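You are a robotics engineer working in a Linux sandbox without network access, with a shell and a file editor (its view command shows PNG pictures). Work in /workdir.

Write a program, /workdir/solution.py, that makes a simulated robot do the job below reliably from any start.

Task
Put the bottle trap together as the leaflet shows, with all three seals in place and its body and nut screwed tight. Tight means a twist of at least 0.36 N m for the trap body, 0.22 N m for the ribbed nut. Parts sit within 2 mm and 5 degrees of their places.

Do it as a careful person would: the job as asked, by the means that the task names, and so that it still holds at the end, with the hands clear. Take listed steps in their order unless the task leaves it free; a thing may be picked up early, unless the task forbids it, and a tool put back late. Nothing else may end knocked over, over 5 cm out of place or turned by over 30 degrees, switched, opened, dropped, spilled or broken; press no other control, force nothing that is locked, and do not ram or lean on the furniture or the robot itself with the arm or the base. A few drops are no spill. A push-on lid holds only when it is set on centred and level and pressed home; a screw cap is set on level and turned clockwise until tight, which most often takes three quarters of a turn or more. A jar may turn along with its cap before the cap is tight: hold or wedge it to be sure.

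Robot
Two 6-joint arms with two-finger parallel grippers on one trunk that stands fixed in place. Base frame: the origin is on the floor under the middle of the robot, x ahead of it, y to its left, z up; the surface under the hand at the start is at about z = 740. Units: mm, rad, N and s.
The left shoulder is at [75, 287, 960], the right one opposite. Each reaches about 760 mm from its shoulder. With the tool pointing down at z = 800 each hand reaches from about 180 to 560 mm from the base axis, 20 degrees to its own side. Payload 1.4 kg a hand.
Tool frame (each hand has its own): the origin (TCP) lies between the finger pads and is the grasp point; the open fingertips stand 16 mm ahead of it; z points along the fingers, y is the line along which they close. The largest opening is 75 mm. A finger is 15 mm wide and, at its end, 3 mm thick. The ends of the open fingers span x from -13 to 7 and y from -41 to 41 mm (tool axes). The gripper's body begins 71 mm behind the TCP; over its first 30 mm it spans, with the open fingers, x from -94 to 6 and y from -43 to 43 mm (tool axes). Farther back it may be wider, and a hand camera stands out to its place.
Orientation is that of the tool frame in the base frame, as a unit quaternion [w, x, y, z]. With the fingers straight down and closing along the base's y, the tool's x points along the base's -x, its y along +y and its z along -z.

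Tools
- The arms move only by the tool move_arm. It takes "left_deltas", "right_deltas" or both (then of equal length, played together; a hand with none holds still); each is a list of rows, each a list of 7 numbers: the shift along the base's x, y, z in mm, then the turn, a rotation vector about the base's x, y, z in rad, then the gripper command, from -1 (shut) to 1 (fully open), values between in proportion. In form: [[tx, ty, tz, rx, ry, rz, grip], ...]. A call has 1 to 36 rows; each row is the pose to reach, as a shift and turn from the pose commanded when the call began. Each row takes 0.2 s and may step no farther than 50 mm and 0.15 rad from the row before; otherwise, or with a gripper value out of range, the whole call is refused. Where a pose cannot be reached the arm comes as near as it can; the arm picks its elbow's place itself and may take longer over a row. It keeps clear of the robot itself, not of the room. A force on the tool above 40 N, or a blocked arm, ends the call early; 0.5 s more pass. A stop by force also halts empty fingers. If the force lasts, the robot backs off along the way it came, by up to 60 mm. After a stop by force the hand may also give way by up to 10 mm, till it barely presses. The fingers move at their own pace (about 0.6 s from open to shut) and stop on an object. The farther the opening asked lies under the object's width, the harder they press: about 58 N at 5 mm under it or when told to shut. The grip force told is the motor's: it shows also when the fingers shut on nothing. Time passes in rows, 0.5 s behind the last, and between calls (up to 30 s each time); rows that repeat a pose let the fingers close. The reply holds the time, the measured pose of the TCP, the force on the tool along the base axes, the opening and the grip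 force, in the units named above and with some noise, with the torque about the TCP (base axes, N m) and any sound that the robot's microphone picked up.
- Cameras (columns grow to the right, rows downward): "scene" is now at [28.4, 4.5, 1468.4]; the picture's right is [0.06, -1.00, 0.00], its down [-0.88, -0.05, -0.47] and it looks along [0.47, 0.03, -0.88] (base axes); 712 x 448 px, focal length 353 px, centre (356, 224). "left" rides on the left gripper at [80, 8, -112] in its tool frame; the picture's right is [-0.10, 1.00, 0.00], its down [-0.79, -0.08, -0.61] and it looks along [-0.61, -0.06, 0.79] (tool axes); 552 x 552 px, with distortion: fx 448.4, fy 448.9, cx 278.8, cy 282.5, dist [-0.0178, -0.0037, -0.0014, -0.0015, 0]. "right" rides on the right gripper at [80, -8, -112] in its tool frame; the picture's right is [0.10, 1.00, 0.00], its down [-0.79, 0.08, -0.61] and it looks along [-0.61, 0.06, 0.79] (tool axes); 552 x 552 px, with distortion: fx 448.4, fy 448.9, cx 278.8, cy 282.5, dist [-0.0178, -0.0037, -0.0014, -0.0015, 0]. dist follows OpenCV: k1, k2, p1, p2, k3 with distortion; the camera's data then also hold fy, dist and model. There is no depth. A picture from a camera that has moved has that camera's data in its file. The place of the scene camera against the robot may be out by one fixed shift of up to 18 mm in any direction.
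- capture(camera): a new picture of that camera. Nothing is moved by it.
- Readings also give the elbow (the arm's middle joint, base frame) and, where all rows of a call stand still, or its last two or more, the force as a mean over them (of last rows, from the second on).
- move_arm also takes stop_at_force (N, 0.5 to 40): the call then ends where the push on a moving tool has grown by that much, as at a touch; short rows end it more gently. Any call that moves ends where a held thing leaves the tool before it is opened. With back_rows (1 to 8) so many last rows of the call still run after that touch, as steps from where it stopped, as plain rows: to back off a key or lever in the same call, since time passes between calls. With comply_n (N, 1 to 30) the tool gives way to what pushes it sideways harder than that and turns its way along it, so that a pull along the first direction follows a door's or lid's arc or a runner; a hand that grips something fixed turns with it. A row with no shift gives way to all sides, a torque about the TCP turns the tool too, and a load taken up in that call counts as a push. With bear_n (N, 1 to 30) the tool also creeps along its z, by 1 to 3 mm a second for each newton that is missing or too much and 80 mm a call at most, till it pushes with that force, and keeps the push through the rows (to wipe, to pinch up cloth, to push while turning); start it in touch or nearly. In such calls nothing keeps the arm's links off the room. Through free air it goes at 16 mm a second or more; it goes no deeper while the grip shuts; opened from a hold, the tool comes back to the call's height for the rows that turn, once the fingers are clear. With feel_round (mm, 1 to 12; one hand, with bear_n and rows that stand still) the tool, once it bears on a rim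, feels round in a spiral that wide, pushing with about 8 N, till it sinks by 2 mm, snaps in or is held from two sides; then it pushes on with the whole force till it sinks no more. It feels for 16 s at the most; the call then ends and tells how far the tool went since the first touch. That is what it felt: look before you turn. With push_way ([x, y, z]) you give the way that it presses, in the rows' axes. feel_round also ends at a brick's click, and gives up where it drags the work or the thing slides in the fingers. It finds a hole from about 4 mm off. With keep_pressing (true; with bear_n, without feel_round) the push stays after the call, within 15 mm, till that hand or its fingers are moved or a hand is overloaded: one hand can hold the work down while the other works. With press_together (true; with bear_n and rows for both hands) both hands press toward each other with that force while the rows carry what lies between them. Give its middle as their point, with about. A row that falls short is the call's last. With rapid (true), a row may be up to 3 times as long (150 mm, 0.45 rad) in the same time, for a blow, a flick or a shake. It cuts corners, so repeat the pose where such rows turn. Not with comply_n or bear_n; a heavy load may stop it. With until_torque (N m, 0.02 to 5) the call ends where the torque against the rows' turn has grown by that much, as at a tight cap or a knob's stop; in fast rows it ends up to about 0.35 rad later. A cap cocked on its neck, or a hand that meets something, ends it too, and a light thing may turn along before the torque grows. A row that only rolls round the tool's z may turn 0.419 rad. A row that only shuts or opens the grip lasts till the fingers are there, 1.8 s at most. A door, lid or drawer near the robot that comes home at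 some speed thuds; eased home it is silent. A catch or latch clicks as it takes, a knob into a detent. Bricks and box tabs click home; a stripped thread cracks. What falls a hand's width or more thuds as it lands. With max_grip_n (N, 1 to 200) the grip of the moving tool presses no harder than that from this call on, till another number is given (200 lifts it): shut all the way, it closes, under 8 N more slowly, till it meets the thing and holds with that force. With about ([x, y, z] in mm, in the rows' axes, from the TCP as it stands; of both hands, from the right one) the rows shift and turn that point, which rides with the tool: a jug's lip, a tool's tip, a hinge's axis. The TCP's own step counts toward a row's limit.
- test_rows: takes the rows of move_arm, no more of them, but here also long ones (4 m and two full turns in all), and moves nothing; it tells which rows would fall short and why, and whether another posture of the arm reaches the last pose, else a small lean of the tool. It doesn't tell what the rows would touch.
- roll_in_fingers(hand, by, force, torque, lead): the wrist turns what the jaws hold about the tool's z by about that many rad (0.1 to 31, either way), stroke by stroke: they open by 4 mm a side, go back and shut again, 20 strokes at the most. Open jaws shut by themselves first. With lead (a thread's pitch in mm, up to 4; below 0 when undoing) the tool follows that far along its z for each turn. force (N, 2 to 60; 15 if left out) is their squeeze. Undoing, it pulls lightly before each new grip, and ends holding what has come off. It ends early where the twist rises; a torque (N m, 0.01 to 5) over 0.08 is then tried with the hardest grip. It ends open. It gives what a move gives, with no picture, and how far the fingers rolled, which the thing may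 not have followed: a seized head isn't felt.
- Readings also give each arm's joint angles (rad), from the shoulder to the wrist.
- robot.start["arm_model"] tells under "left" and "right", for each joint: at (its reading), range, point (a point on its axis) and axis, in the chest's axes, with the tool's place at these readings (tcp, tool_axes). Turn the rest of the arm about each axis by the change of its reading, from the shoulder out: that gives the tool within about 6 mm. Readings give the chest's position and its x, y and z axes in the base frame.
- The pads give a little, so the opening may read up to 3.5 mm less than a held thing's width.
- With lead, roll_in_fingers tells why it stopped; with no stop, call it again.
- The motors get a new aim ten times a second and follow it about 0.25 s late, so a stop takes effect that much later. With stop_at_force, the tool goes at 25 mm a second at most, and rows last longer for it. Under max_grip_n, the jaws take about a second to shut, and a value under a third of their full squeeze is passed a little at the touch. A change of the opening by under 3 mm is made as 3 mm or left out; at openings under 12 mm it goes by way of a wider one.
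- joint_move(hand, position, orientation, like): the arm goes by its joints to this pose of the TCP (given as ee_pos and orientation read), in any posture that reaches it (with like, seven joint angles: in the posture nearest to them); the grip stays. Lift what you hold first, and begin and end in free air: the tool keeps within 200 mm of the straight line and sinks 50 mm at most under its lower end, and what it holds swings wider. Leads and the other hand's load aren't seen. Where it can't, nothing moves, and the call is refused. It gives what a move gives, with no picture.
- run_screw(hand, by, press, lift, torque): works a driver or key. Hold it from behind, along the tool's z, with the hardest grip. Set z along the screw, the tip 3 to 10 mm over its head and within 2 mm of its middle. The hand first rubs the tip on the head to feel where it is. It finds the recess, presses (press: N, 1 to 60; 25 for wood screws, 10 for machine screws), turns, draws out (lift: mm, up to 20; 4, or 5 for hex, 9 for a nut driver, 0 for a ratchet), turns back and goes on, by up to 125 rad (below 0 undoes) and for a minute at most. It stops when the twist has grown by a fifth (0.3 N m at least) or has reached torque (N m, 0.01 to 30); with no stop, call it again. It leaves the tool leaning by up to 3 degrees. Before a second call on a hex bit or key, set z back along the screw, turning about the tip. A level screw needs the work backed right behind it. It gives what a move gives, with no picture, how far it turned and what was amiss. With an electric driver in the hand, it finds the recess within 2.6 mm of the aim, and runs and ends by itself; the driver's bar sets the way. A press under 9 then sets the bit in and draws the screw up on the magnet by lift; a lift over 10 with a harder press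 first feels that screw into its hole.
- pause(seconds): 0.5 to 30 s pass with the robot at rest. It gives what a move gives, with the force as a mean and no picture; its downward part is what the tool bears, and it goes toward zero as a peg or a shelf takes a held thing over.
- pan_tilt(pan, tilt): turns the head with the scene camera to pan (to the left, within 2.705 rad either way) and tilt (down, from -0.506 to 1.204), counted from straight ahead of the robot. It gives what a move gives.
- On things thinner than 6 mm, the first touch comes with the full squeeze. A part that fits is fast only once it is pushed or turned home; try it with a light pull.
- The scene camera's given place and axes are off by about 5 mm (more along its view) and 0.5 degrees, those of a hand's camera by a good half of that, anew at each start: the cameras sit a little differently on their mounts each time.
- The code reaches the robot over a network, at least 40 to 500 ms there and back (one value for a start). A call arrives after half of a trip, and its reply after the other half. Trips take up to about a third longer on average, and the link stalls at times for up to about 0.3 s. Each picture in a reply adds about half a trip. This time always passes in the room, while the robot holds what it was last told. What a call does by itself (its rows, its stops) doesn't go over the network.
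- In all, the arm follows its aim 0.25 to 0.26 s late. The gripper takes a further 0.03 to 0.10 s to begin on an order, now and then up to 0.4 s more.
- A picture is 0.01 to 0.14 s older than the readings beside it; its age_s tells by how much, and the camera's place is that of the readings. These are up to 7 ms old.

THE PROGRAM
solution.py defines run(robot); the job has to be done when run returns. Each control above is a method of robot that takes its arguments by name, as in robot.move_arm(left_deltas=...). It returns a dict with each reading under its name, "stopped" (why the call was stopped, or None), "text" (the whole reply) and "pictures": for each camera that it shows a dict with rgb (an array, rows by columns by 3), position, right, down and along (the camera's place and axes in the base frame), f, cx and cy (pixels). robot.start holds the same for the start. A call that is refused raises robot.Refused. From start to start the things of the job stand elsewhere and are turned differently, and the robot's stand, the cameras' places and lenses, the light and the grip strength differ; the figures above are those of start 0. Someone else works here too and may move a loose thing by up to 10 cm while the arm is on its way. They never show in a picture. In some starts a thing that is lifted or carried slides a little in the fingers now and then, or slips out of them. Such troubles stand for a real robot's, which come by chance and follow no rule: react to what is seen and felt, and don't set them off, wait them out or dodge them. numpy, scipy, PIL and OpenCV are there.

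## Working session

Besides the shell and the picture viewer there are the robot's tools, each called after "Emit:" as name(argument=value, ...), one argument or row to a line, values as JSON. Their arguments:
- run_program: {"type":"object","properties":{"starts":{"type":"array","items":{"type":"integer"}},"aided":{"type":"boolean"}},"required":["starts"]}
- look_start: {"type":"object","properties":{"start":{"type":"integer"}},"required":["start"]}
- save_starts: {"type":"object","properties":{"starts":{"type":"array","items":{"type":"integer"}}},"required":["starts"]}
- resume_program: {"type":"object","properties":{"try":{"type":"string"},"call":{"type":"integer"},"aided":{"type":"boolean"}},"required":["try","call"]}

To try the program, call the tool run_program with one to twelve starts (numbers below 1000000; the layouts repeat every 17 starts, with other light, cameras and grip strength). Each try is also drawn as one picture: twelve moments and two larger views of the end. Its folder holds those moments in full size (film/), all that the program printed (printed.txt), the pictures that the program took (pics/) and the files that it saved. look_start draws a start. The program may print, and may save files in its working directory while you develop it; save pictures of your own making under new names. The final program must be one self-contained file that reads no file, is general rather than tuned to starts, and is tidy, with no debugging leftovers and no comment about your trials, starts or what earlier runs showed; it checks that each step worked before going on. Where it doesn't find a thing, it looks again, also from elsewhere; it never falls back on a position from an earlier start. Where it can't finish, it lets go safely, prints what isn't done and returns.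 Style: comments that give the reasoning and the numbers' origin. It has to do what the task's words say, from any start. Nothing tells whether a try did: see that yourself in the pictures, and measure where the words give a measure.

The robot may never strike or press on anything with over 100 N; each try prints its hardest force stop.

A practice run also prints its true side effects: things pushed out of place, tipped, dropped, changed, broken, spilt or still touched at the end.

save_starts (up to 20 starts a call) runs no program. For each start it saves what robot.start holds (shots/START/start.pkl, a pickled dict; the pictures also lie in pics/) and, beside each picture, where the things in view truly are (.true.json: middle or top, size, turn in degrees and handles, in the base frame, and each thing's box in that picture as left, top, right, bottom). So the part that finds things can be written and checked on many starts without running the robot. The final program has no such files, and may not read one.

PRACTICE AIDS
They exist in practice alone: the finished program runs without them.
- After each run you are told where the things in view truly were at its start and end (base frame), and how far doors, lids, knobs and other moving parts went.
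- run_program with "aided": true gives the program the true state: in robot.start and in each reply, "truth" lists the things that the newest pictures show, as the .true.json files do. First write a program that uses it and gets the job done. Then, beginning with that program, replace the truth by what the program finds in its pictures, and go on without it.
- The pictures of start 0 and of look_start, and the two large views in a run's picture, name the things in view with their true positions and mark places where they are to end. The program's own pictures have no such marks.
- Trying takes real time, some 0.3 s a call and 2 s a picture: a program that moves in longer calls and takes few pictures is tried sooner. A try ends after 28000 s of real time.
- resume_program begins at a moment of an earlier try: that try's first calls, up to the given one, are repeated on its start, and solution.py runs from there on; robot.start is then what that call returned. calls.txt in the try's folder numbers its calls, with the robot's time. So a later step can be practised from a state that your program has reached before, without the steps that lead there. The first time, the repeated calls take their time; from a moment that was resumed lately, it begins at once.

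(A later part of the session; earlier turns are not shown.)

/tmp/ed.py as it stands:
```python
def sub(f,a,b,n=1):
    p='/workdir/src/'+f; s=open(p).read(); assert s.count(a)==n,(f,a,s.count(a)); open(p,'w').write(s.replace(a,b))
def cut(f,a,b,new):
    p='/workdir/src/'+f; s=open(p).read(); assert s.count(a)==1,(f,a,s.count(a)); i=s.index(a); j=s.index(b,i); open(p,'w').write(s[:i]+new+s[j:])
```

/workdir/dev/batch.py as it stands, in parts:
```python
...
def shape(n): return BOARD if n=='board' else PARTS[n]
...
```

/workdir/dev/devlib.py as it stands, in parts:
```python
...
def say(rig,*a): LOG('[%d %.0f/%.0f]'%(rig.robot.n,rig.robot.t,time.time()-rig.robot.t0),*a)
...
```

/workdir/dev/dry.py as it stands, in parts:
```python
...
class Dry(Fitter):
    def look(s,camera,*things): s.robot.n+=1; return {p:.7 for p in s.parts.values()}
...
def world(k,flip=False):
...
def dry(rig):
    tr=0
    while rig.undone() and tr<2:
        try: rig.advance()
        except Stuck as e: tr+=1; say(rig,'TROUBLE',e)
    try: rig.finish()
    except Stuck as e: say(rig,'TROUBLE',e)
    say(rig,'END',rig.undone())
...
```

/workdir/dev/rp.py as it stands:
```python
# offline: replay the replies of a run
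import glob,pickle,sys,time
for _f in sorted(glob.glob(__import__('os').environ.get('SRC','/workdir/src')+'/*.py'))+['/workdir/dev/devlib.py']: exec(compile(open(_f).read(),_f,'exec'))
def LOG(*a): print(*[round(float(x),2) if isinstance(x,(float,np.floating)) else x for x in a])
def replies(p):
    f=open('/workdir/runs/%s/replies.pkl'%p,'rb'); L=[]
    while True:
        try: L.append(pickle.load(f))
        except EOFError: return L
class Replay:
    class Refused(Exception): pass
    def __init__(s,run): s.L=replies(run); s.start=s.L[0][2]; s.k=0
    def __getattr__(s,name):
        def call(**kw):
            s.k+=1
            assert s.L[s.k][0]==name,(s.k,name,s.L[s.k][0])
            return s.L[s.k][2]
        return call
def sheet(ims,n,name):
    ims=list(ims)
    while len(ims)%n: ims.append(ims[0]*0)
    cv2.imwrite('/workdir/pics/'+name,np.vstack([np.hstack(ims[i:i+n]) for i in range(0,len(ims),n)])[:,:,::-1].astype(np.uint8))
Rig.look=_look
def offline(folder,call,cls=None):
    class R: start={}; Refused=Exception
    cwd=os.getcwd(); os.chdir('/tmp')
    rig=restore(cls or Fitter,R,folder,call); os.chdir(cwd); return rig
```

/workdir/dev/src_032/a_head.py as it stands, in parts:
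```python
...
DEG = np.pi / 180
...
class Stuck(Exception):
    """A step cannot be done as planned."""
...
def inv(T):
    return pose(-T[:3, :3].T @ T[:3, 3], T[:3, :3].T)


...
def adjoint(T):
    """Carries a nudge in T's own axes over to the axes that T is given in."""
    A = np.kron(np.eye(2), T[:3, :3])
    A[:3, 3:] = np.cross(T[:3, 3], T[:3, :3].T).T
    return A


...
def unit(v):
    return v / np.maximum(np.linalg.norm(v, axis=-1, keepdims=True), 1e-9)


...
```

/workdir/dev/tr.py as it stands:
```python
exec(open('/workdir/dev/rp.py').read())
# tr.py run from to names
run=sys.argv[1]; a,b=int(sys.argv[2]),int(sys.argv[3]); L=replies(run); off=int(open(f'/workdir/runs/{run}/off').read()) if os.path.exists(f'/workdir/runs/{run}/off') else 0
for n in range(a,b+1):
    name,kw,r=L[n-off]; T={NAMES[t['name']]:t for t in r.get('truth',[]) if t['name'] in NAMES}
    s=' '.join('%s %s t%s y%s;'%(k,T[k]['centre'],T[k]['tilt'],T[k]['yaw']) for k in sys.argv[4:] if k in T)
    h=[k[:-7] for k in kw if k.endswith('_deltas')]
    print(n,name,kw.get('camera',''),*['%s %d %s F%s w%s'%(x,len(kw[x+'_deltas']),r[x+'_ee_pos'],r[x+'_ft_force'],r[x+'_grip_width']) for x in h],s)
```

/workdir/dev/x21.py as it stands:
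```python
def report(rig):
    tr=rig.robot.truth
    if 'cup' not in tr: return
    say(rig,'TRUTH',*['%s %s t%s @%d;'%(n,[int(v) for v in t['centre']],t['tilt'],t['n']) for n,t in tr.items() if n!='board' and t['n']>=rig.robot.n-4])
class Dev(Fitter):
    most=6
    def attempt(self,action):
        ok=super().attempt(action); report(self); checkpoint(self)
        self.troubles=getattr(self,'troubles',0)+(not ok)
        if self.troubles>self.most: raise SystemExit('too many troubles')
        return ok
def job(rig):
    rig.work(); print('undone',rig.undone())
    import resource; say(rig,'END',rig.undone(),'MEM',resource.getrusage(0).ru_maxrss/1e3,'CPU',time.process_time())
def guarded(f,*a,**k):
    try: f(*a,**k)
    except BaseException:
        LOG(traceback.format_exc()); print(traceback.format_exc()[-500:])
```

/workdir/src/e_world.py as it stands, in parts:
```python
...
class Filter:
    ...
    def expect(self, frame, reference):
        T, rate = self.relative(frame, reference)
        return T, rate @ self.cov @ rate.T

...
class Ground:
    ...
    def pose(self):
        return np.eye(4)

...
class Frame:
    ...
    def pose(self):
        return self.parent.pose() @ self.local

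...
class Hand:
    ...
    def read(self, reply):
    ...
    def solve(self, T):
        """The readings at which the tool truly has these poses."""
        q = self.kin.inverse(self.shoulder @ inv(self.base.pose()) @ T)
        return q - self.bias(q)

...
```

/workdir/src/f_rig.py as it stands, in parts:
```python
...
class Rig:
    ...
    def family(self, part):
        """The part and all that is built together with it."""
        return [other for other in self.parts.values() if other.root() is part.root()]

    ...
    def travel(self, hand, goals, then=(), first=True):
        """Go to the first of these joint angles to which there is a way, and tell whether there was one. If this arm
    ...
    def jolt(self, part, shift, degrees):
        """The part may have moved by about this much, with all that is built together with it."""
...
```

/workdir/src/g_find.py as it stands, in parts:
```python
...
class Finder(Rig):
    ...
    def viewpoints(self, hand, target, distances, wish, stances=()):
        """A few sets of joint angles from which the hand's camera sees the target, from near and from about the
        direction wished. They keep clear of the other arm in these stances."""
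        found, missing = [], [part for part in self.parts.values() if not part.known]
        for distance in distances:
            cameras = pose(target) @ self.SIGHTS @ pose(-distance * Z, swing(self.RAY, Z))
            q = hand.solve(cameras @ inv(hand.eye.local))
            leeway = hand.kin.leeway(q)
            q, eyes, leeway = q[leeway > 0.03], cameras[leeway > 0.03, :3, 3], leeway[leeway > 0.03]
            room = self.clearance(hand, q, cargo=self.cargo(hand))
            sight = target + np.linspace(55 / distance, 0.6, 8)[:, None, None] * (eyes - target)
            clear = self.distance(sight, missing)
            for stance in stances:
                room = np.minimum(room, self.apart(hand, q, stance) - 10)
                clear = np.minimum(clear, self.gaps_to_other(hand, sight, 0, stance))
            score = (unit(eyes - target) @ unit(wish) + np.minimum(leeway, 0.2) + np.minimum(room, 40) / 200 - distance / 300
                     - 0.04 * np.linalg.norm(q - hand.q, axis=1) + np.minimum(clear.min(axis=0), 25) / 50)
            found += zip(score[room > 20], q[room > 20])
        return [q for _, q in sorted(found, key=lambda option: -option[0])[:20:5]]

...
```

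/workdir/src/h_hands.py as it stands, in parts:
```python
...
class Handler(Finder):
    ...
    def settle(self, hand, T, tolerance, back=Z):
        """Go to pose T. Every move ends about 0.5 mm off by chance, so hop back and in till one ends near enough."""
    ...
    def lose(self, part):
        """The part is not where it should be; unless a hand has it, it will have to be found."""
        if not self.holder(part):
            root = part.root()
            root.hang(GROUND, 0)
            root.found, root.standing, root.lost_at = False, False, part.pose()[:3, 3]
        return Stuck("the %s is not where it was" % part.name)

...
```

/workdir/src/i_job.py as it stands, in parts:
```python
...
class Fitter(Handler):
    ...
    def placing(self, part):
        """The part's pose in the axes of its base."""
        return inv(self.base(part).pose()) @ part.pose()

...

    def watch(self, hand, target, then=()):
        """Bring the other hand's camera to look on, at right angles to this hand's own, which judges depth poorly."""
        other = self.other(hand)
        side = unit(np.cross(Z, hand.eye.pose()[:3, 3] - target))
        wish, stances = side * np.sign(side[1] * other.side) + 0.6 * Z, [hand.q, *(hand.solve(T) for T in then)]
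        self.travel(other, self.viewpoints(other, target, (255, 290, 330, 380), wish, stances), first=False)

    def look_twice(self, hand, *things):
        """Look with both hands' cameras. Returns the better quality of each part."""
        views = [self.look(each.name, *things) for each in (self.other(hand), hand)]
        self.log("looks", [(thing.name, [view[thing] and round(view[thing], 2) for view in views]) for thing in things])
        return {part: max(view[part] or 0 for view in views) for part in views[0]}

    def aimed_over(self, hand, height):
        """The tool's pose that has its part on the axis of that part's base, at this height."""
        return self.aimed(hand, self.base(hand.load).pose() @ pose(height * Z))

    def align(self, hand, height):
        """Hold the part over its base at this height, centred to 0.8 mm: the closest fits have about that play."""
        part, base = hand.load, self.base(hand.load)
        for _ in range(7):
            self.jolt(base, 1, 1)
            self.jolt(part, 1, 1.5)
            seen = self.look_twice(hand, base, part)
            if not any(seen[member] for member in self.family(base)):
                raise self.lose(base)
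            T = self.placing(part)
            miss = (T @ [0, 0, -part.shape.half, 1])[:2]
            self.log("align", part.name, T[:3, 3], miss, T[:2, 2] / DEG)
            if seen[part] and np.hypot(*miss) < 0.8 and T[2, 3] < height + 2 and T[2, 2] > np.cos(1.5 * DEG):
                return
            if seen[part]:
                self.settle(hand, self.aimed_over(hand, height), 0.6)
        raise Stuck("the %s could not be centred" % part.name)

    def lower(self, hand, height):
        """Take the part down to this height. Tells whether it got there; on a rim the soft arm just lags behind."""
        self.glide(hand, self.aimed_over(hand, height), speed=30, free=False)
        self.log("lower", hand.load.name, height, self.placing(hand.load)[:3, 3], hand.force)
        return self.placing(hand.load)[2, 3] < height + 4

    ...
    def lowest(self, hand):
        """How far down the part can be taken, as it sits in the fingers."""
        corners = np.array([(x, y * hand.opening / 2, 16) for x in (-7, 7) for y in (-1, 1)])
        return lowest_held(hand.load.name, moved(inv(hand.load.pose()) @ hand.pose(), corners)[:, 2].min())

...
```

```bash
cd /workdir && grep -c "lower tube 65.2 \[ [2-4]" runs/028*/log.txt runs/032*/log.txt | grep -v ":0"; python dev/tr.py 032_start40 216 300 cup body tube | grep -v capture | cut -c1-190
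```

```text
runs/028_start5/log.txt:6
runs/032_start40/log.txt:3
216 move_arm  right 1 [470.7, 142.1, 971.7] F[3.9, 2.5, 0.8] w36.3 cup [475.0, 145.0, 777.0] t0 y-28.0; body [474.0, 158.0, 836.0] t0 y93.0; tube [473.0, 147.0, 914.0] t0 y-88.0;
217 move_arm  right 4 [470.5, 142.2, 971.2] F[-5.4, -7.6, -1.3] w36.3 cup [475.0, 145.0, 777.0] t0 y-28.0; body [474.0, 158.0, 836.0] t0 y93.0; tube [472.0, 147.0, 915.0] t0 y-88.0;
218 move_arm  right 4 [471.1, 142.1, 972.9] F[0.1, -0.8, 0.0] w36.3 cup [475.0, 145.0, 777.0] t0 y-28.0; body [474.0, 158.0, 836.0] t0 y93.0; tube [473.0, 148.0, 916.0] t0 y-88.0;
221 move_arm  right 5 [474.3, 144.1, 967.4] F[3.3, 3.6, 2.1] w36.3 cup [475.0, 146.0, 778.0] t2 y-28.0; body [476.0, 161.0, 837.0] t2 y93.0; tube [476.0, 151.0, 910.0] t1 y-88.0;
222 move_arm  right 24 [472.5, 144.7, 967.3] F[2.5, 2.2, 1.1] w36.3 cup [475.0, 146.0, 777.0] t1 y-28.0; body [474.0, 160.0, 837.0] t1 y93.0; tube [475.0, 150.0, 910.0] t0 y-88.0;
225 move_arm  right 3 [471.5, 143.2, 969.5] F[-0.7, -0.8, -2.5] w36.3 cup [475.0, 145.0, 777.0] t0 y-28.0; body [474.0, 159.0, 836.0] t0 y93.0; tube [473.0, 148.0, 912.0] t1 y-88.0;
228 move_arm  right 2 [471.3, 143.5, 970.8] F[1.5, 2.0, -0.2] w36.3 cup [475.0, 145.0, 777.0] t0 y-28.0; body [474.0, 159.0, 836.0] t0 y93.0; tube [473.0, 148.0, 913.0] t1 y-88.0;
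229 move_arm  right 4 [470.7, 143.4, 972.1] F[-1.3, 0.9, -0.1] w36.3 cup [475.0, 145.0, 777.0] t0 y-28.0; body [474.0, 159.0, 836.0] t0 y93.0; tube [473.0, 149.0, 915.0] t0 y-88.0;
232 move_arm  right 5 [472.3, 146.0, 966.6] F[2.3, 1.5, 2.5] w36.3 cup [475.0, 146.0, 778.0] t2 y-28.0; body [475.0, 161.0, 837.0] t2 y93.0; tube [476.0, 152.0, 910.0] t1 y-88.0;
233 move_arm  right 24 [472.0, 145.3, 967.4] F[3.0, 3.3, 1.6] w36.3 cup [475.0, 146.0, 777.0] t1 y-28.0; body [475.0, 160.0, 837.0] t1 y93.0; tube [475.0, 151.0, 910.0] t0 y-88.0;
236 move_arm  right 3 [470.4, 145.1, 970.7] F[-1.3, -0.6, -2.3] w36.3 cup [475.0, 146.0, 777.0] t1 y-28.0; body [474.0, 160.0, 837.0] t1 y93.0; tube [473.0, 150.0, 913.0] t0 y-88.0;
239 move_arm  right 2 [470.1, 144.9, 971.0] F[1.1, -0.1, -1.7] w36.3 cup [475.0, 146.0, 777.0] t1 y-28.0; body [474.0, 160.0, 837.0] t1 y93.0; tube [472.0, 150.0, 913.0] t0 y-88.0;
240 move_arm  right 4 [468.5, 144.7, 971.4] F[-5.4, -7.1, -2.0] w36.3 cup [475.0, 146.0, 777.0] t1 y-28.0; body [473.0, 160.0, 837.0] t1 y93.0; tube [471.0, 149.0, 915.0] t1 y-88.0;
241 move_arm  right 4 [469.3, 145.3, 973.8] F[2.4, 1.7, 0.1] w36.3 cup [475.0, 146.0, 777.0] t1 y-28.0; body [474.0, 160.0, 837.0] t1 y93.0; tube [472.0, 150.0, 917.0] t0 y-88.0;
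242 move_arm  right 4 [468.9, 145.6, 973.6] F[-4.5, -6.3, -2.3] w36.3 cup [475.0, 146.0, 777.0] t1 y-28.0; body [473.0, 160.0, 837.0] t1 y93.0; tube [471.0, 150.0, 917.0] t1 y-88.0;
243 move_arm  right 4 [470.1, 144.9, 975.7] F[-0.2, 1.0, 0.1] w36.3 cup [474.0, 146.0, 777.0] t1 y-28.0; body [473.0, 160.0, 837.0] t1 y93.0; tube [472.0, 151.0, 919.0] t0 y-88.0;
246 move_arm  right 2 [469.9, 145.5, 973.5] F[0.3, -0.3, 0.0] w36.3 cup [475.0, 146.0, 777.0] t1 y-28.0; body [474.0, 160.0, 837.0] t1 y93.0; tube [472.0, 150.0, 917.0] t1 y-88.0;
249 move_arm  right 5 [471.3, 147.2, 966.5] F[1.1, 0.7, 1.7] w36.3 cup [475.0, 147.0, 778.0] t1 y-29.0; body [474.0, 162.0, 837.0] t1 y93.0; tube [474.0, 153.0, 910.0] t0 y-88.0;
250 move_arm  right 24 [471.9, 146.3, 968.1] F[6.9, 8.0, 1.1] w36.3 cup [475.0, 147.0, 777.0] t1 y-29.0; body [474.0, 161.0, 837.0] t1 y93.0; tube [474.0, 152.0, 910.0] t0 y-88.0;
253 move_arm  right 3 [470.0, 144.7, 968.8] F[1.4, 1.1, -1.3] w36.3 cup [475.0, 147.0, 777.0] t0 y-29.0; body [474.0, 160.0, 836.0] t0 y92.0; tube [472.0, 149.0, 911.0] t1 y-88.0;
254 move_arm  right 9 [471.0, 145.4, 1002.8] F[0.5, -0.6, -1.3] w36.3 cup [475.0, 146.0, 777.0] t0 y-29.0; body [474.0, 160.0, 836.0] t0 y92.0; tube [473.0, 151.0, 945.0] t1 y-88.0;
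255 pause  cup [475.0, 146.0, 777.0] t0 y-29.0; body [474.0, 160.0, 836.0] t0 y92.0; tube [473.0, 151.0, 945.0] t1 y-88.0;
256 move_arm  right 4 [472.0, 144.3, 1003.5] F[-5.5, -3.6, -2.6] w36.3 cup [475.0, 146.0, 777.0] t0 y-29.0; body [474.0, 160.0, 836.0] t0 y92.0; tube [471.0, 152.0, 946.0] t1 y-77.0;
257 move_arm  left 1 [448.7, 240.7, 947.5] F[-1.6, -0.7, 0.4] w59.5 cup [475.0, 146.0, 777.0] t0 y-29.0; body [474.0, 160.0, 836.0] t0 y92.0; tube [471.0, 152.0, 947.0] t1 y-77.0;
260 move_arm  right 4 [470.8, 145.2, 990.4] F[0.5, -0.5, 0.6] w36.3 cup [475.0, 146.0, 777.0] t0 y-29.0; body [474.0, 160.0, 836.0] t0 y92.0; tube [471.0, 152.0, 934.0] t1 y-77.0;
261 move_arm  right 4 [471.1, 144.8, 990.1] F[-0.8, -0.1, 0.5] w36.3 cup [475.0, 146.0, 777.0] t0 y-29.0; body [474.0, 160.0, 836.0] t0 y92.0; tube [471.0, 151.0, 933.0] t1 y-77.0;
262 move_arm  right 4 [471.0, 144.3, 989.9] F[3.7, 2.7, 1.9] w36.3 cup [475.0, 146.0, 777.0] t0 y-29.0; body [474.0, 160.0, 836.0] t0 y92.0; tube [471.0, 151.0, 933.0] t1 y-77.0;
263 move_arm  right 4 [471.9, 144.8, 989.5] F[-0.2, -0.7, 0.5] w36.3 cup [475.0, 146.0, 777.0] t0 y-29.0; body [474.0, 160.0, 836.0] t0 y92.0; tube [472.0, 152.0, 933.0] t1 y-77.0;
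264 move_arm  right 4 [471.7, 144.2, 989.4] F[0.1, 0.3, 0.4] w36.3 cup [475.0, 146.0, 777.0] t0 y-29.0; body [474.0, 160.0, 836.0] t0 y92.0; tube [471.0, 151.0, 932.0] t1 y-77.0;
267 move_arm  right 1 [470.7, 143.4, 987.2] F[-1.0, -2.1, -0.8] w36.3 cup [475.0, 146.0, 777.0] t0 y-29.0; body [474.0, 160.0, 836.0] t0 y92.0; tube [470.0, 149.0, 930.0] t2 y-77.0;
268 move_arm  right 4 [470.7, 143.5, 986.9] F[1.4, 0.7, 0.9] w36.3 cup [475.0, 146.0, 777.0] t0 y-29.0; body [474.0, 160.0, 836.0] t0 y92.0; tube [471.0, 149.0, 929.0] t2 y-77.0;
269 move_arm  right 4 [472.0, 143.6, 988.2] F[6.2, 6.2, 1.6] w36.3 cup [475.0, 146.0, 777.0] t0 y-29.0; body [474.0, 160.0, 836.0] t0 y92.0; tube [472.0, 150.0, 931.0] t2 y-77.0;
270 move_arm  right 4 [470.7, 144.3, 986.6] F[1.7, 0.9, 1.9] w36.3 cup [475.0, 146.0, 777.0] t0 y-29.0; body [474.0, 160.0, 836.0] t0 y92.0; tube [471.0, 150.0, 930.0] t2 y-77.0;
271 move_arm  right 4 [471.8, 144.2, 988.5] F[1.2, 1.3, 0.7] w36.3 cup [475.0, 146.0, 777.0] t0 y-29.0; body [474.0, 160.0, 836.0] t0 y92.0; tube [472.0, 150.0, 931.0] t2 y-77.0;
274 move_arm  right 4 [470.9, 143.9, 976.1] F[0.4, 0.7, 1.3] w36.3 cup [475.0, 147.0, 777.0] t0 y-29.0; body [474.0, 160.0, 836.0] t0 y92.0; tube [471.0, 150.0, 919.0] t2 y-77.0;
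277 move_arm  right 2 [470.7, 143.8, 971.8] F[1.0, 0.6, 0.7] w36.3 cup [475.0, 147.0, 777.0] t0 y-29.0; body [474.0, 160.0, 836.0] t0 y92.0; tube [471.0, 149.0, 915.0] t2 y-77.0;
278 move_arm  right 4 [471.9, 144.4, 972.9] F[1.9, 2.2, -0.1] w36.3 cup [474.0, 147.0, 777.0] t0 y-29.0; body [474.0, 160.0, 836.0] t0 y92.0; tube [472.0, 150.0, 916.0] t2 y-77.0;
281 move_arm  right 1 [471.4, 144.8, 972.3] F[1.4, 1.0, 0.1] w36.3 cup [474.0, 147.0, 777.0] t0 y-29.0; body [474.0, 160.0, 836.0] t0 y92.0; tube [472.0, 150.0, 915.0] t1 y-77.0;
284 move_arm  right 4 [473.1, 145.8, 966.2] F[-4.6, -5.2, 0.3] w36.3 cup [474.0, 147.0, 777.0] t1 y-29.0; body [474.0, 161.0, 837.0] t1 y92.0; tube [474.0, 152.0, 910.0] t1 y-77.0;
285 move_arm  right 24 [471.3, 143.6, 958.0] F[6.0, 5.3, 1.2] w36.3 cup [474.0, 147.0, 777.0] t1 y-29.0; body [472.0, 160.0, 837.0] t1 y92.0; tube [472.0, 148.0, 900.0] t2 y-77.0;
288 move_arm  right 13 [469.8, 143.1, 899.2] F[0.3, 0.0, 0.9] w36.3 cup [474.0, 147.0, 777.0] t1 y-29.0; body [473.0, 160.0, 837.0] t1 y92.0; tube [472.0, 147.0, 842.0] t1 y-77.0;
289 move_arm  right 2 [469.6, 142.2, 898.6] F[0.1, -0.1, -0.9] w36.3 cup [474.0, 146.0, 777.0] t1 y-29.0; body [472.0, 159.0, 837.0] t1 y92.0; tube [472.0, 146.0, 841.0] t1 y-77.0;
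290 move_arm  right 1 [469.9, 142.1, 898.6] F[0.3, 0.5, 0.4] w52.4 cup [474.0, 147.0, 777.0] t0 y-29.0; body [474.0, 160.0, 836.0] t0 y92.0; tube [474.0, 147.0, 825.0] t0 y-78.0;
291 move_arm  right 7 [441.6, 110.5, 923.0] F[2.4, 3.8, -0.8] w52.4 cup [474.0, 147.0, 777.0] t0 y-29.0; body [474.0, 160.0, 836.0] t0 y92.0; tube [474.0, 147.0, 825.0] t0 y-78.0;
294 move_arm  right 15 [252.0, -298.9, 987.7] F[-2.2, -1.1, -0.7] w52.4 cup [474.0, 147.0, 777.0] t0 y-29.0; body [474.0, 160.0, 836.0] t0 y92.0; tube [474.0, 147.0, 825.0] t0 y-78.0;
295 move_arm  left 14 [360.0, -124.2, 831.2] F[-2.8, 5.3, 0.5] w19.5 cup [474.0, 147.0, 777.0] t0 y-29.0; body [474.0, 160.0, 836.0] t0 y92.0; tube [474.0, 147.0, 825.0] t0 y-78.0;
297 move_arm  left 5 [366.8, -139.2, 807.5] F[-1.2, 1.2, 1.6] w19.5 cup [474.0, 147.0, 777.0] t0 y-29.0; body [474.0, 160.0, 836.0] t0 y92.0; tube [474.0, 147.0, 825.0] t0 y-78.0;
299 move_arm  left 4 [371.2, -147.8, 787.5] F[-2.3, 2.9, 0.6] w19.5 cup [474.0, 147.0, 777.0] t0 y-29.0; body [474.0, 160.0, 836.0] t0 y92.0; tube [474.0, 147.0, 825.0] t0 y-78.0;
300 move_arm  left 1 [371.6, -149.1, 787.7] F[0.9, -1.5, 1.6] w4.0 cup [474.0, 147.0, 777.0] t0 y-29.0; body [474.0, 160.0, 836.0] t0 y92.0; tube [474.0, 147.0, 825.0] t0 y-78.0;
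```

```bash
cd /workdir && cat dev/ov.py; python dev/ov.py 032_start40 219 220 265 266
```

```text
import sys,cv2,numpy as np
# ov.py run n1 n2 ... [crop] : sheet of overlays
run=sys.argv[1]; ims=[]
for a in sys.argv[2:]:
    n,*c=a.split(':'); im=cv2.imread(f'/workdir/runs/{run}/o{int(n):03d}.jpg')
    if c:
        x,y,w=map(int,c[0].split(',')); im=im[y:y+w,x:x+w]
    im=cv2.resize(im,(500,500),interpolation=cv2.INTER_AREA); cv2.putText(im,n,(5,20),0,.7,(0,255,255),2); ims.append(im)
while len(ims)%3 and len(ims)>3: ims.append(ims[0]*0)
cv2.imwrite('/workdir/pics/a.png',np.vstack([np.hstack(ims[i:i+3]) for i in range(0,len(ims),3)]))
```

View /workdir/pics/a.png

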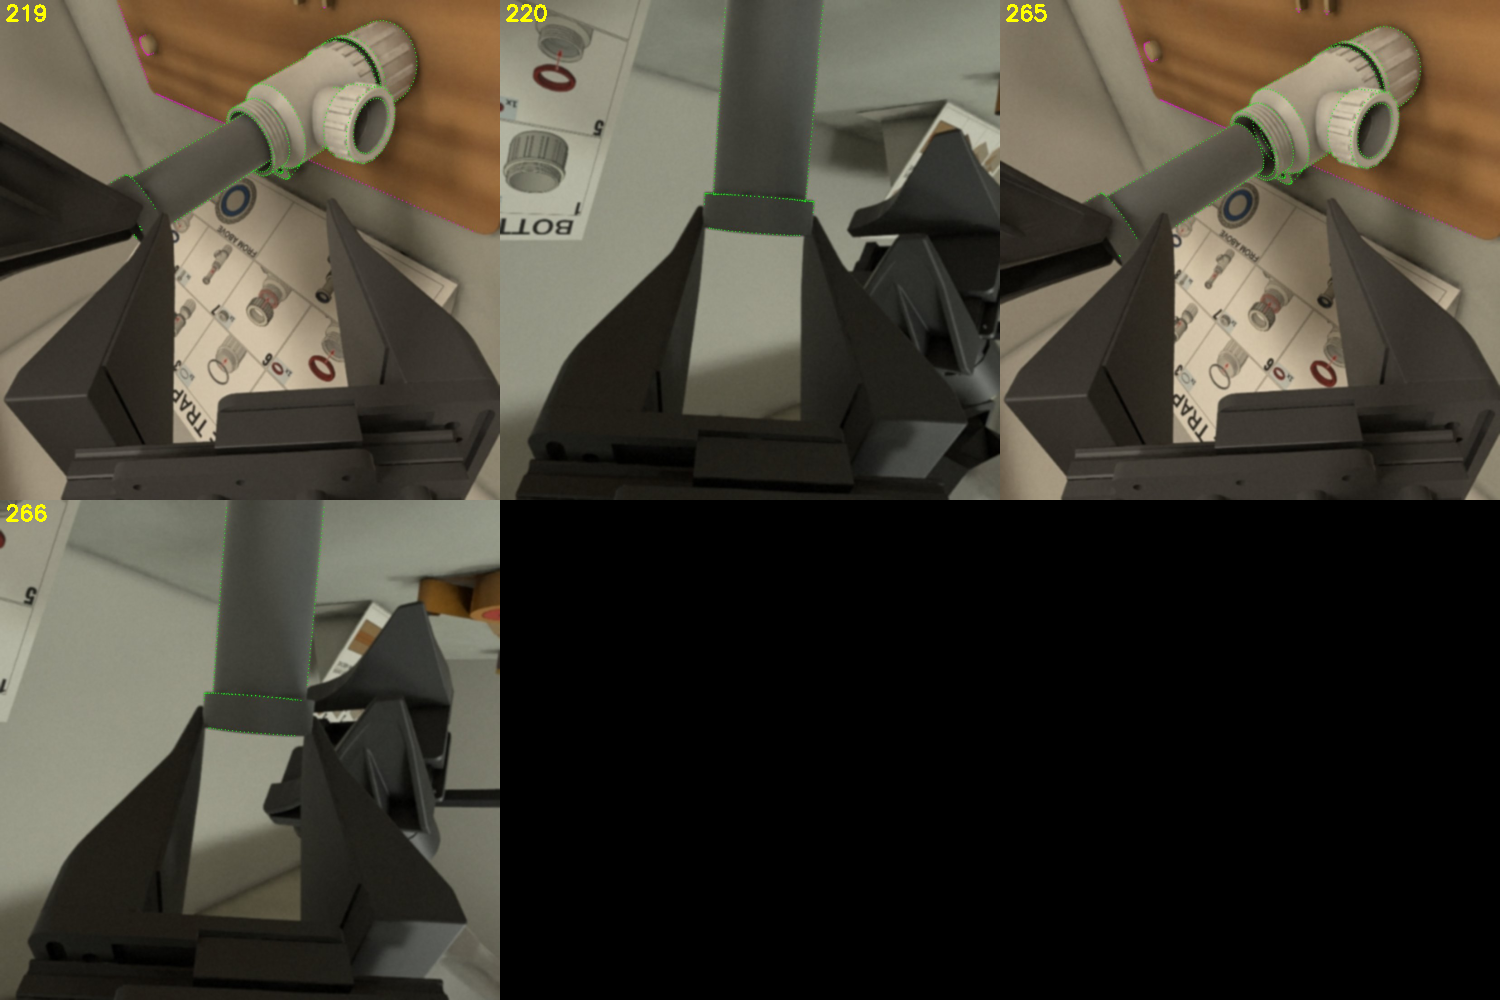

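```bash
cd /workdir && cat > /tmp/e42.py <<'E'
exec(open('/tmp/ed.py').read())
sub('g_find.py','''        """A few sets of joint angles from which the hand's camera sees the target, from near and from about the
        direction wished. They keep clear of the other arm in these stances."""''','''        """A few sets of joint angles from which the hand's camera sees the target, from near and from about one of
        the directions wished. They keep clear of the other arm in these stances."""''')
sub('g_find.py','''            score = (unit(eyes - target) @ unit(wish) + np.minimum(leeway, 0.2) + np.minimum(room, 40) / 200 - distance / 300
                     - 0.04 * np.linalg.norm(q - hand.q, axis=1) + np.minimum(clear.min(axis=0), 25) / 50)''','''            score = ((unit(eyes - target) @ unit(np.atleast_2d(wish)).T).max(axis=1) - distance / 300
                     + np.minimum(leeway, 0.2) + np.minimum(room, 40) / 200 + np.minimum(clear.min(axis=0), 25) / 50
                     - 0.04 * np.linalg.norm(q - hand.q, axis=1))''')
cut('i_job.py','    def watch(self','    def look_twice','''    def watch(self, hand, target, then=(), eye=None):
        """Bring the other hand's camera to look on. A camera judges depth poorly, so it goes to stand at right
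        angles to this eye, or else to the working hand's."""
        other = self.other(hand)
        side = unit(np.cross(Z, (eye or hand.eye).pose()[:3, 3] - target))
        wish, stances = [0.6 * Z + side, 0.6 * Z - side], [hand.q, *(hand.solve(T) for T in then)]
        self.travel(other, self.viewpoints(other, target, (255, 290, 330, 380), wish, stances), first=False)

''')
cut('i_job.py','    def align(self','    def lower(','''    def lower_end(self, part):
        """How far the part's lower end is off the axis of its base, and the standard deviation of that."""
        T, spread = self.world.expect(part, self.base(part))
        end = pose(-part.shape.half * Z)
        rate = adjoint(inv(end))[:2]
        return np.hypot(*(T @ end)[:2, 3]), np.sqrt(np.linalg.eigvalsh(rate @ spread @ rate.T)[-1])

    def align(self, hand, height):
        """Hold the part over its base at this height, centred to 0.8 mm: the closest fits have about that play."""
        part, base, other = hand.load, self.base(hand.load), self.other(hand)
        for _ in range(7):
            self.jolt(base, 1, 1)
            self.jolt(part, 1, 1.5)
            seen = self.look_twice(hand, base, part)
            if not any(seen[member] for member in self.family(base)):
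                raise self.lose(base)
            self.log("end", part.name, *self.lower_end(part))
            # The hand's own camera may not see the end of a long part, and one view alone errs by up to 5 mm.
            if self.lower_end(part)[1] > 0.75 and self.placing(part)[2, 3] < height + 8:
                self.watch(hand, base.pose()[:3, 3] + base.shape.half * Z, [self.aimed_over(hand, self.lowest(hand))], other.eye)
                self.look(other.name, base, part)
                self.log("second", part.name, *self.lower_end(part), (other.eye.pose() - base.pose())[:3, 3])
            T = self.placing(part)
            self.log("align", part.name, T[:3, 3], (T @ [0, 0, -part.shape.half, 1])[:2], T[:2, 2] / DEG)
            if seen[part] and self.lower_end(part)[0] < 0.8 and T[2, 3] < height + 2 and T[2, 2] > np.cos(1.5 * DEG):
                return
            if seen[part]:
                self.settle(hand, self.aimed_over(hand, height), 0.6)
        raise Stuck("the %s could not be centred" % part.name)

''')
E
python /tmp/e42.py; cat dev/dry.py | head -60; dev/mk.sh dev/x21.py dev/x22.py; (timeout 500 python dev/dry.py 0 2 2>&1 | tail -8)
```

```text
# dry run: kinematic robot, perfect sensing.  dry.py layout[f] ...
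exec(open('/workdir/dev/rp.py').read())
import json
CP={0:('027_start17',27),2:('027_start19',17),3:('027_start20',31),6:('027_start23',28),7:('027_start24',40),8:('027_start25',11),14:('027_start31',17),15:('027_start32',15),16:('027_start33',24)}
class Bot:
    class Refused(Exception): pass
    def __init__(s,rig):
        s.rig=rig; s.cmd={h.name:h.kin.forward(h.aim)[0] for h in rig.hands}; s.open={h.name:h.opening for h in rig.hands}; s.t=0; s.n=0; s.t0=time.time(); s.truth={}; s.width=0; s.worst=[]
    def reply(s):
        r=dict(stopped=None,text='')
        for h,T in s.cmd.items():
            x,y,z,w=Rotation.from_matrix(T[:3,:3]).as_quat()
            r.update({h+'_ee_pos':T[:3,3],h+'_orientation':[w,x,y,z],h+'_grip_width':s.open[h],h+'_ft_force':[0,0,0],h+'_moment':[0,0,0],h+'_finger_force':0})
        return r
    def move_arm(s,**kw):
        s.n+=1
        for hand in s.rig.hands:
            h=hand.name
            if h+'_deltas' in kw:
                rows=np.array(kw[h+'_deltas']); assert len(rows)<=36
                d=np.diff(np.vstack([np.zeros(7),rows]),axis=0)
                assert np.linalg.norm(d[:,:3],axis=1).max()<=50
                Rs=[np.eye(3)]+[turn(r[3:6]) for r in rows]
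                assert max(np.linalg.norm(turn_of(b@a.T)) for a,b in zip(Rs,Rs[1:]))<.15
                T=s.cmd[h]; s.cmd[h]=pose(T[:3,3]+rows[-1,:3],Rs[-1]@T[:3,:3]); n=len(rows)
                g=37.5*(rows[-1,6]+1); s.open[h]=g if g>0 else s.width if 'max_grip_n' in kw else s.open[h]
                q=hand.kin.inverse(s.cmd[h]); a=s.rig.apart(hand,q)
                if a<10 and not any(x.load is s.rig.cup for x in s.rig.hands) and s.rig.other(hand).load is None or a<-3: say(s.rig,'   !! arms',a)
                if hand.kin.leeway(q)<-.01: say(s.rig,'   !! leeway',hand.kin.leeway(q))
        s.t+=n*.2+1.1
        return s.reply()
    def pause(s,**kw): return s.reply()
class Dry(Fitter):
    def look(s,camera,*things): s.robot.n+=1; return {p:.7 for p in s.parts.values()}
    def picture(s,camera):
        class P: eye=s.eyes[camera]
        return P
    def measure(s,*a,**k): return .7
    def find_outlet(s,p): pass
    def clasp(s,hand,part,grasp,force): s.robot.width=grasp.width; super().clasp(hand,part,grasp,force)
    def seated(s,hand,part):
        s.kk=getattr(s,'kk',0)+1; part.hang(GROUND,0); s.unchecked.discard(part.name)
        if os.environ.get('STROKE') and GRASPS[part.name][0].wall and s.kk%2:
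            a=s.kk*2.4; d=np.array([np.cos(a),np.sin(a),0])
            part.local=s.base(part).pose()@pose((STEPS[part.name].mouths[0]+STEPS[part.name].rest)/2*Z,turn(d*10*DEG)); return False
        s.kk+=s.kk%2; return True
    def blockers(s,*a): return []
    def wind(s,hand,part):
        super().wind(hand,part); s.k=getattr(s,'k',0)+1; return s.k%2==0
    def watch(s,hand,target,then=()):
        q=s.other(hand).q; super().watch(hand,target,then); e=s.other(hand).eye.pose()[:3,3]-target; o=hand.eye.pose()[:3,3]-target
        say(s,'watch','moved' if np.abs(q-s.other(hand).q).max()>1e-3 else 'STAYED','dist %.0f slant %.0f apart %.0f'%(np.linalg.norm(e),angle_between(e,Z)/DEG,angle_between(e*[1,1,0],o*[1,1,0])/DEG))
class M: quality=.5
match=lambda *a,**k:M
Hand.FRICTION=np.zeros(6)
def world(k,flip=False):
    if k in CP: rig=offline(*CP[k],cls=Dry)
    else:
        st=pickle.load(open(f'/workdir/shots/{k}/start.pkl','rb'))
        class R: start=st
    ~~~~~~~~~~~^^^^^^
  File "/workdir/src/i_job.py", line 217, in insert
    return self.align(hand, self.lowest(hand) + 0.5)
           ~~~~~~~~~~^^^^^^^^^^^^^^^^^^^^^^^^^^^^^^^
  File "/workdir/src/i_job.py", line 178, in align
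    self.watch(hand, base.pose()[:3, 3] + base.shape.half * Z, [self.aimed_over(hand, self.lowest(hand))], other.eye)
    ~~~~~~~~~~^^^^^^^^^^^^^^^^^^^^^^^^^^^^^^^^^^^^^^^^^^^^^^^^^^^^^^^^^^^^^^^^^^^^^^^^^^^^^^^^^^^^^^^^^^^^^^^^^^^^^^^
TypeError: Dry.watch() takes from 3 to 4 positional arguments but 5 were given
```

```bash
cd /workdir && python - <<'E'
s=open('dev/dry.py').read()
s=s.replace("""    def watch(s,hand,target,then=()):
        q=s.other(hand).q; super().watch(hand,target,then); e=s.other(hand).eye.pose()[:3,3]-target; o=hand.eye.pose()[:3,3]-target
        say(s,'watch','moved'""","""    def lower_end(s,part): return super().lower_end(part)[0],1.0*(part.name in('tube','pipe'))
    def watch(s,hand,target,then=(),eye=None):
        q=s.other(hand).q; o=(eye or hand.eye).pose()[:3,3]-target; t0=time.time(); super().watch(hand,target,then,eye); e=s.other(hand).eye.pose()[:3,3]-target
        say(s,'watch','again' if eye else '','%.1fs'%(time.time()-t0),'moved'""")
open('dev/dry.py','w').write(s)
E
(timeout 560 python dev/dry.py 0 9 > /tmp/dry0.txt 2>&1 &) ; timeout 560 python dev/dry.py 9 17 > /tmp/dry1.txt 2>&1; sleep 20; grep -h "again" /tmp/dry0.txt /tmp/dry1.txt | cut -c1-100 | pr -2 -t -w 160; grep -h "!!\|TROUBLE\|STAYED\|undone\|Error" /tmp/dry0.txt /tmp/dry1.txt | head -30; tail -3 /tmp/dry0.txt /tmp/dry1.txt
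```

```text
[118 227/19] watch again 0.3s moved dist 290 slant 74 apart 60			[128 238/20] watch again 0.3s moved dist 290 slant 74 apart 60
[123 233/19] watch again 0.3s moved dist 255 slant 74 apart 60			[236 454/29] watch again 0.2s moved dist 255 slant 74 apart 60
FileNotFoundError: [Errno 2] No such file or directory: '/workdir/shots/17/start.pkl'tail: option used in invalid context -- 3
```

```bash
cd /workdir; ls; wc -l src/*; cat dev/mk.sh; cat dev/x21.py; cat dev/x22.py; cat /tmp/ed.py
```

```text
dev
pics
runs
shots
solution.py
src
start0
    97 src/a_head.py
   226 src/b_shapes.py
   225 src/c_vision.py
    84 src/d_arm.py
   201 src/e_world.py
   285 src/f_rig.py
   265 src/g_find.py
   266 src/h_hands.py
   576 src/i_job.py
     7 src/j_run.py
  2232 total
#!/bin/bash
# build solution.py from the sources plus an experiment
cd /workdir; cat src/*.py dev/devlib.py "$@" > solution.py; python -c "import ast;ast.parse(open('solution.py').read())"
def report(rig):
    tr=rig.robot.truth
    if 'cup' not in tr: return
    say(rig,'TRUTH',*['%s %s t%s @%d;'%(n,[int(v) for v in t['centre']],t['tilt'],t['n']) for n,t in tr.items() if n!='board' and t['n']>=rig.robot.n-4])
class Dev(Fitter):
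    most=6
    def attempt(self,action):
        ok=super().attempt(action); report(self); checkpoint(self)
        self.troubles=getattr(self,'troubles',0)+(not ok)
        if self.troubles>self.most: raise SystemExit('too many troubles')
        return ok
def job(rig):
    rig.work(); print('undone',rig.undone())
    import resource; say(rig,'END',rig.undone(),'MEM',resource.getrusage(0).ru_maxrss/1e3,'CPU',time.process_time())
def guarded(f,*a,**k):
    try: f(*a,**k)
    except BaseException:
        LOG(traceback.format_exc()); print(traceback.format_exc()[-500:])
def run(robot):
    guarded(job,fresh(Dev,robot,900))
def sub(f,a,b,n=1):
    p='/workdir/src/'+f; s=open(p).read(); assert s.count(a)==n,(f,a,s.count(a)); open(p,'w').write(s.replace(a,b))
def cut(f,a,b,new):
    p='/workdir/src/'+f; s=open(p).read(); assert s.count(a)==1,(f,a,s.count(a)); i=s.index(a); j=s.index(b,i); open(p,'w').write(s[:i]+new+s[j:])
```

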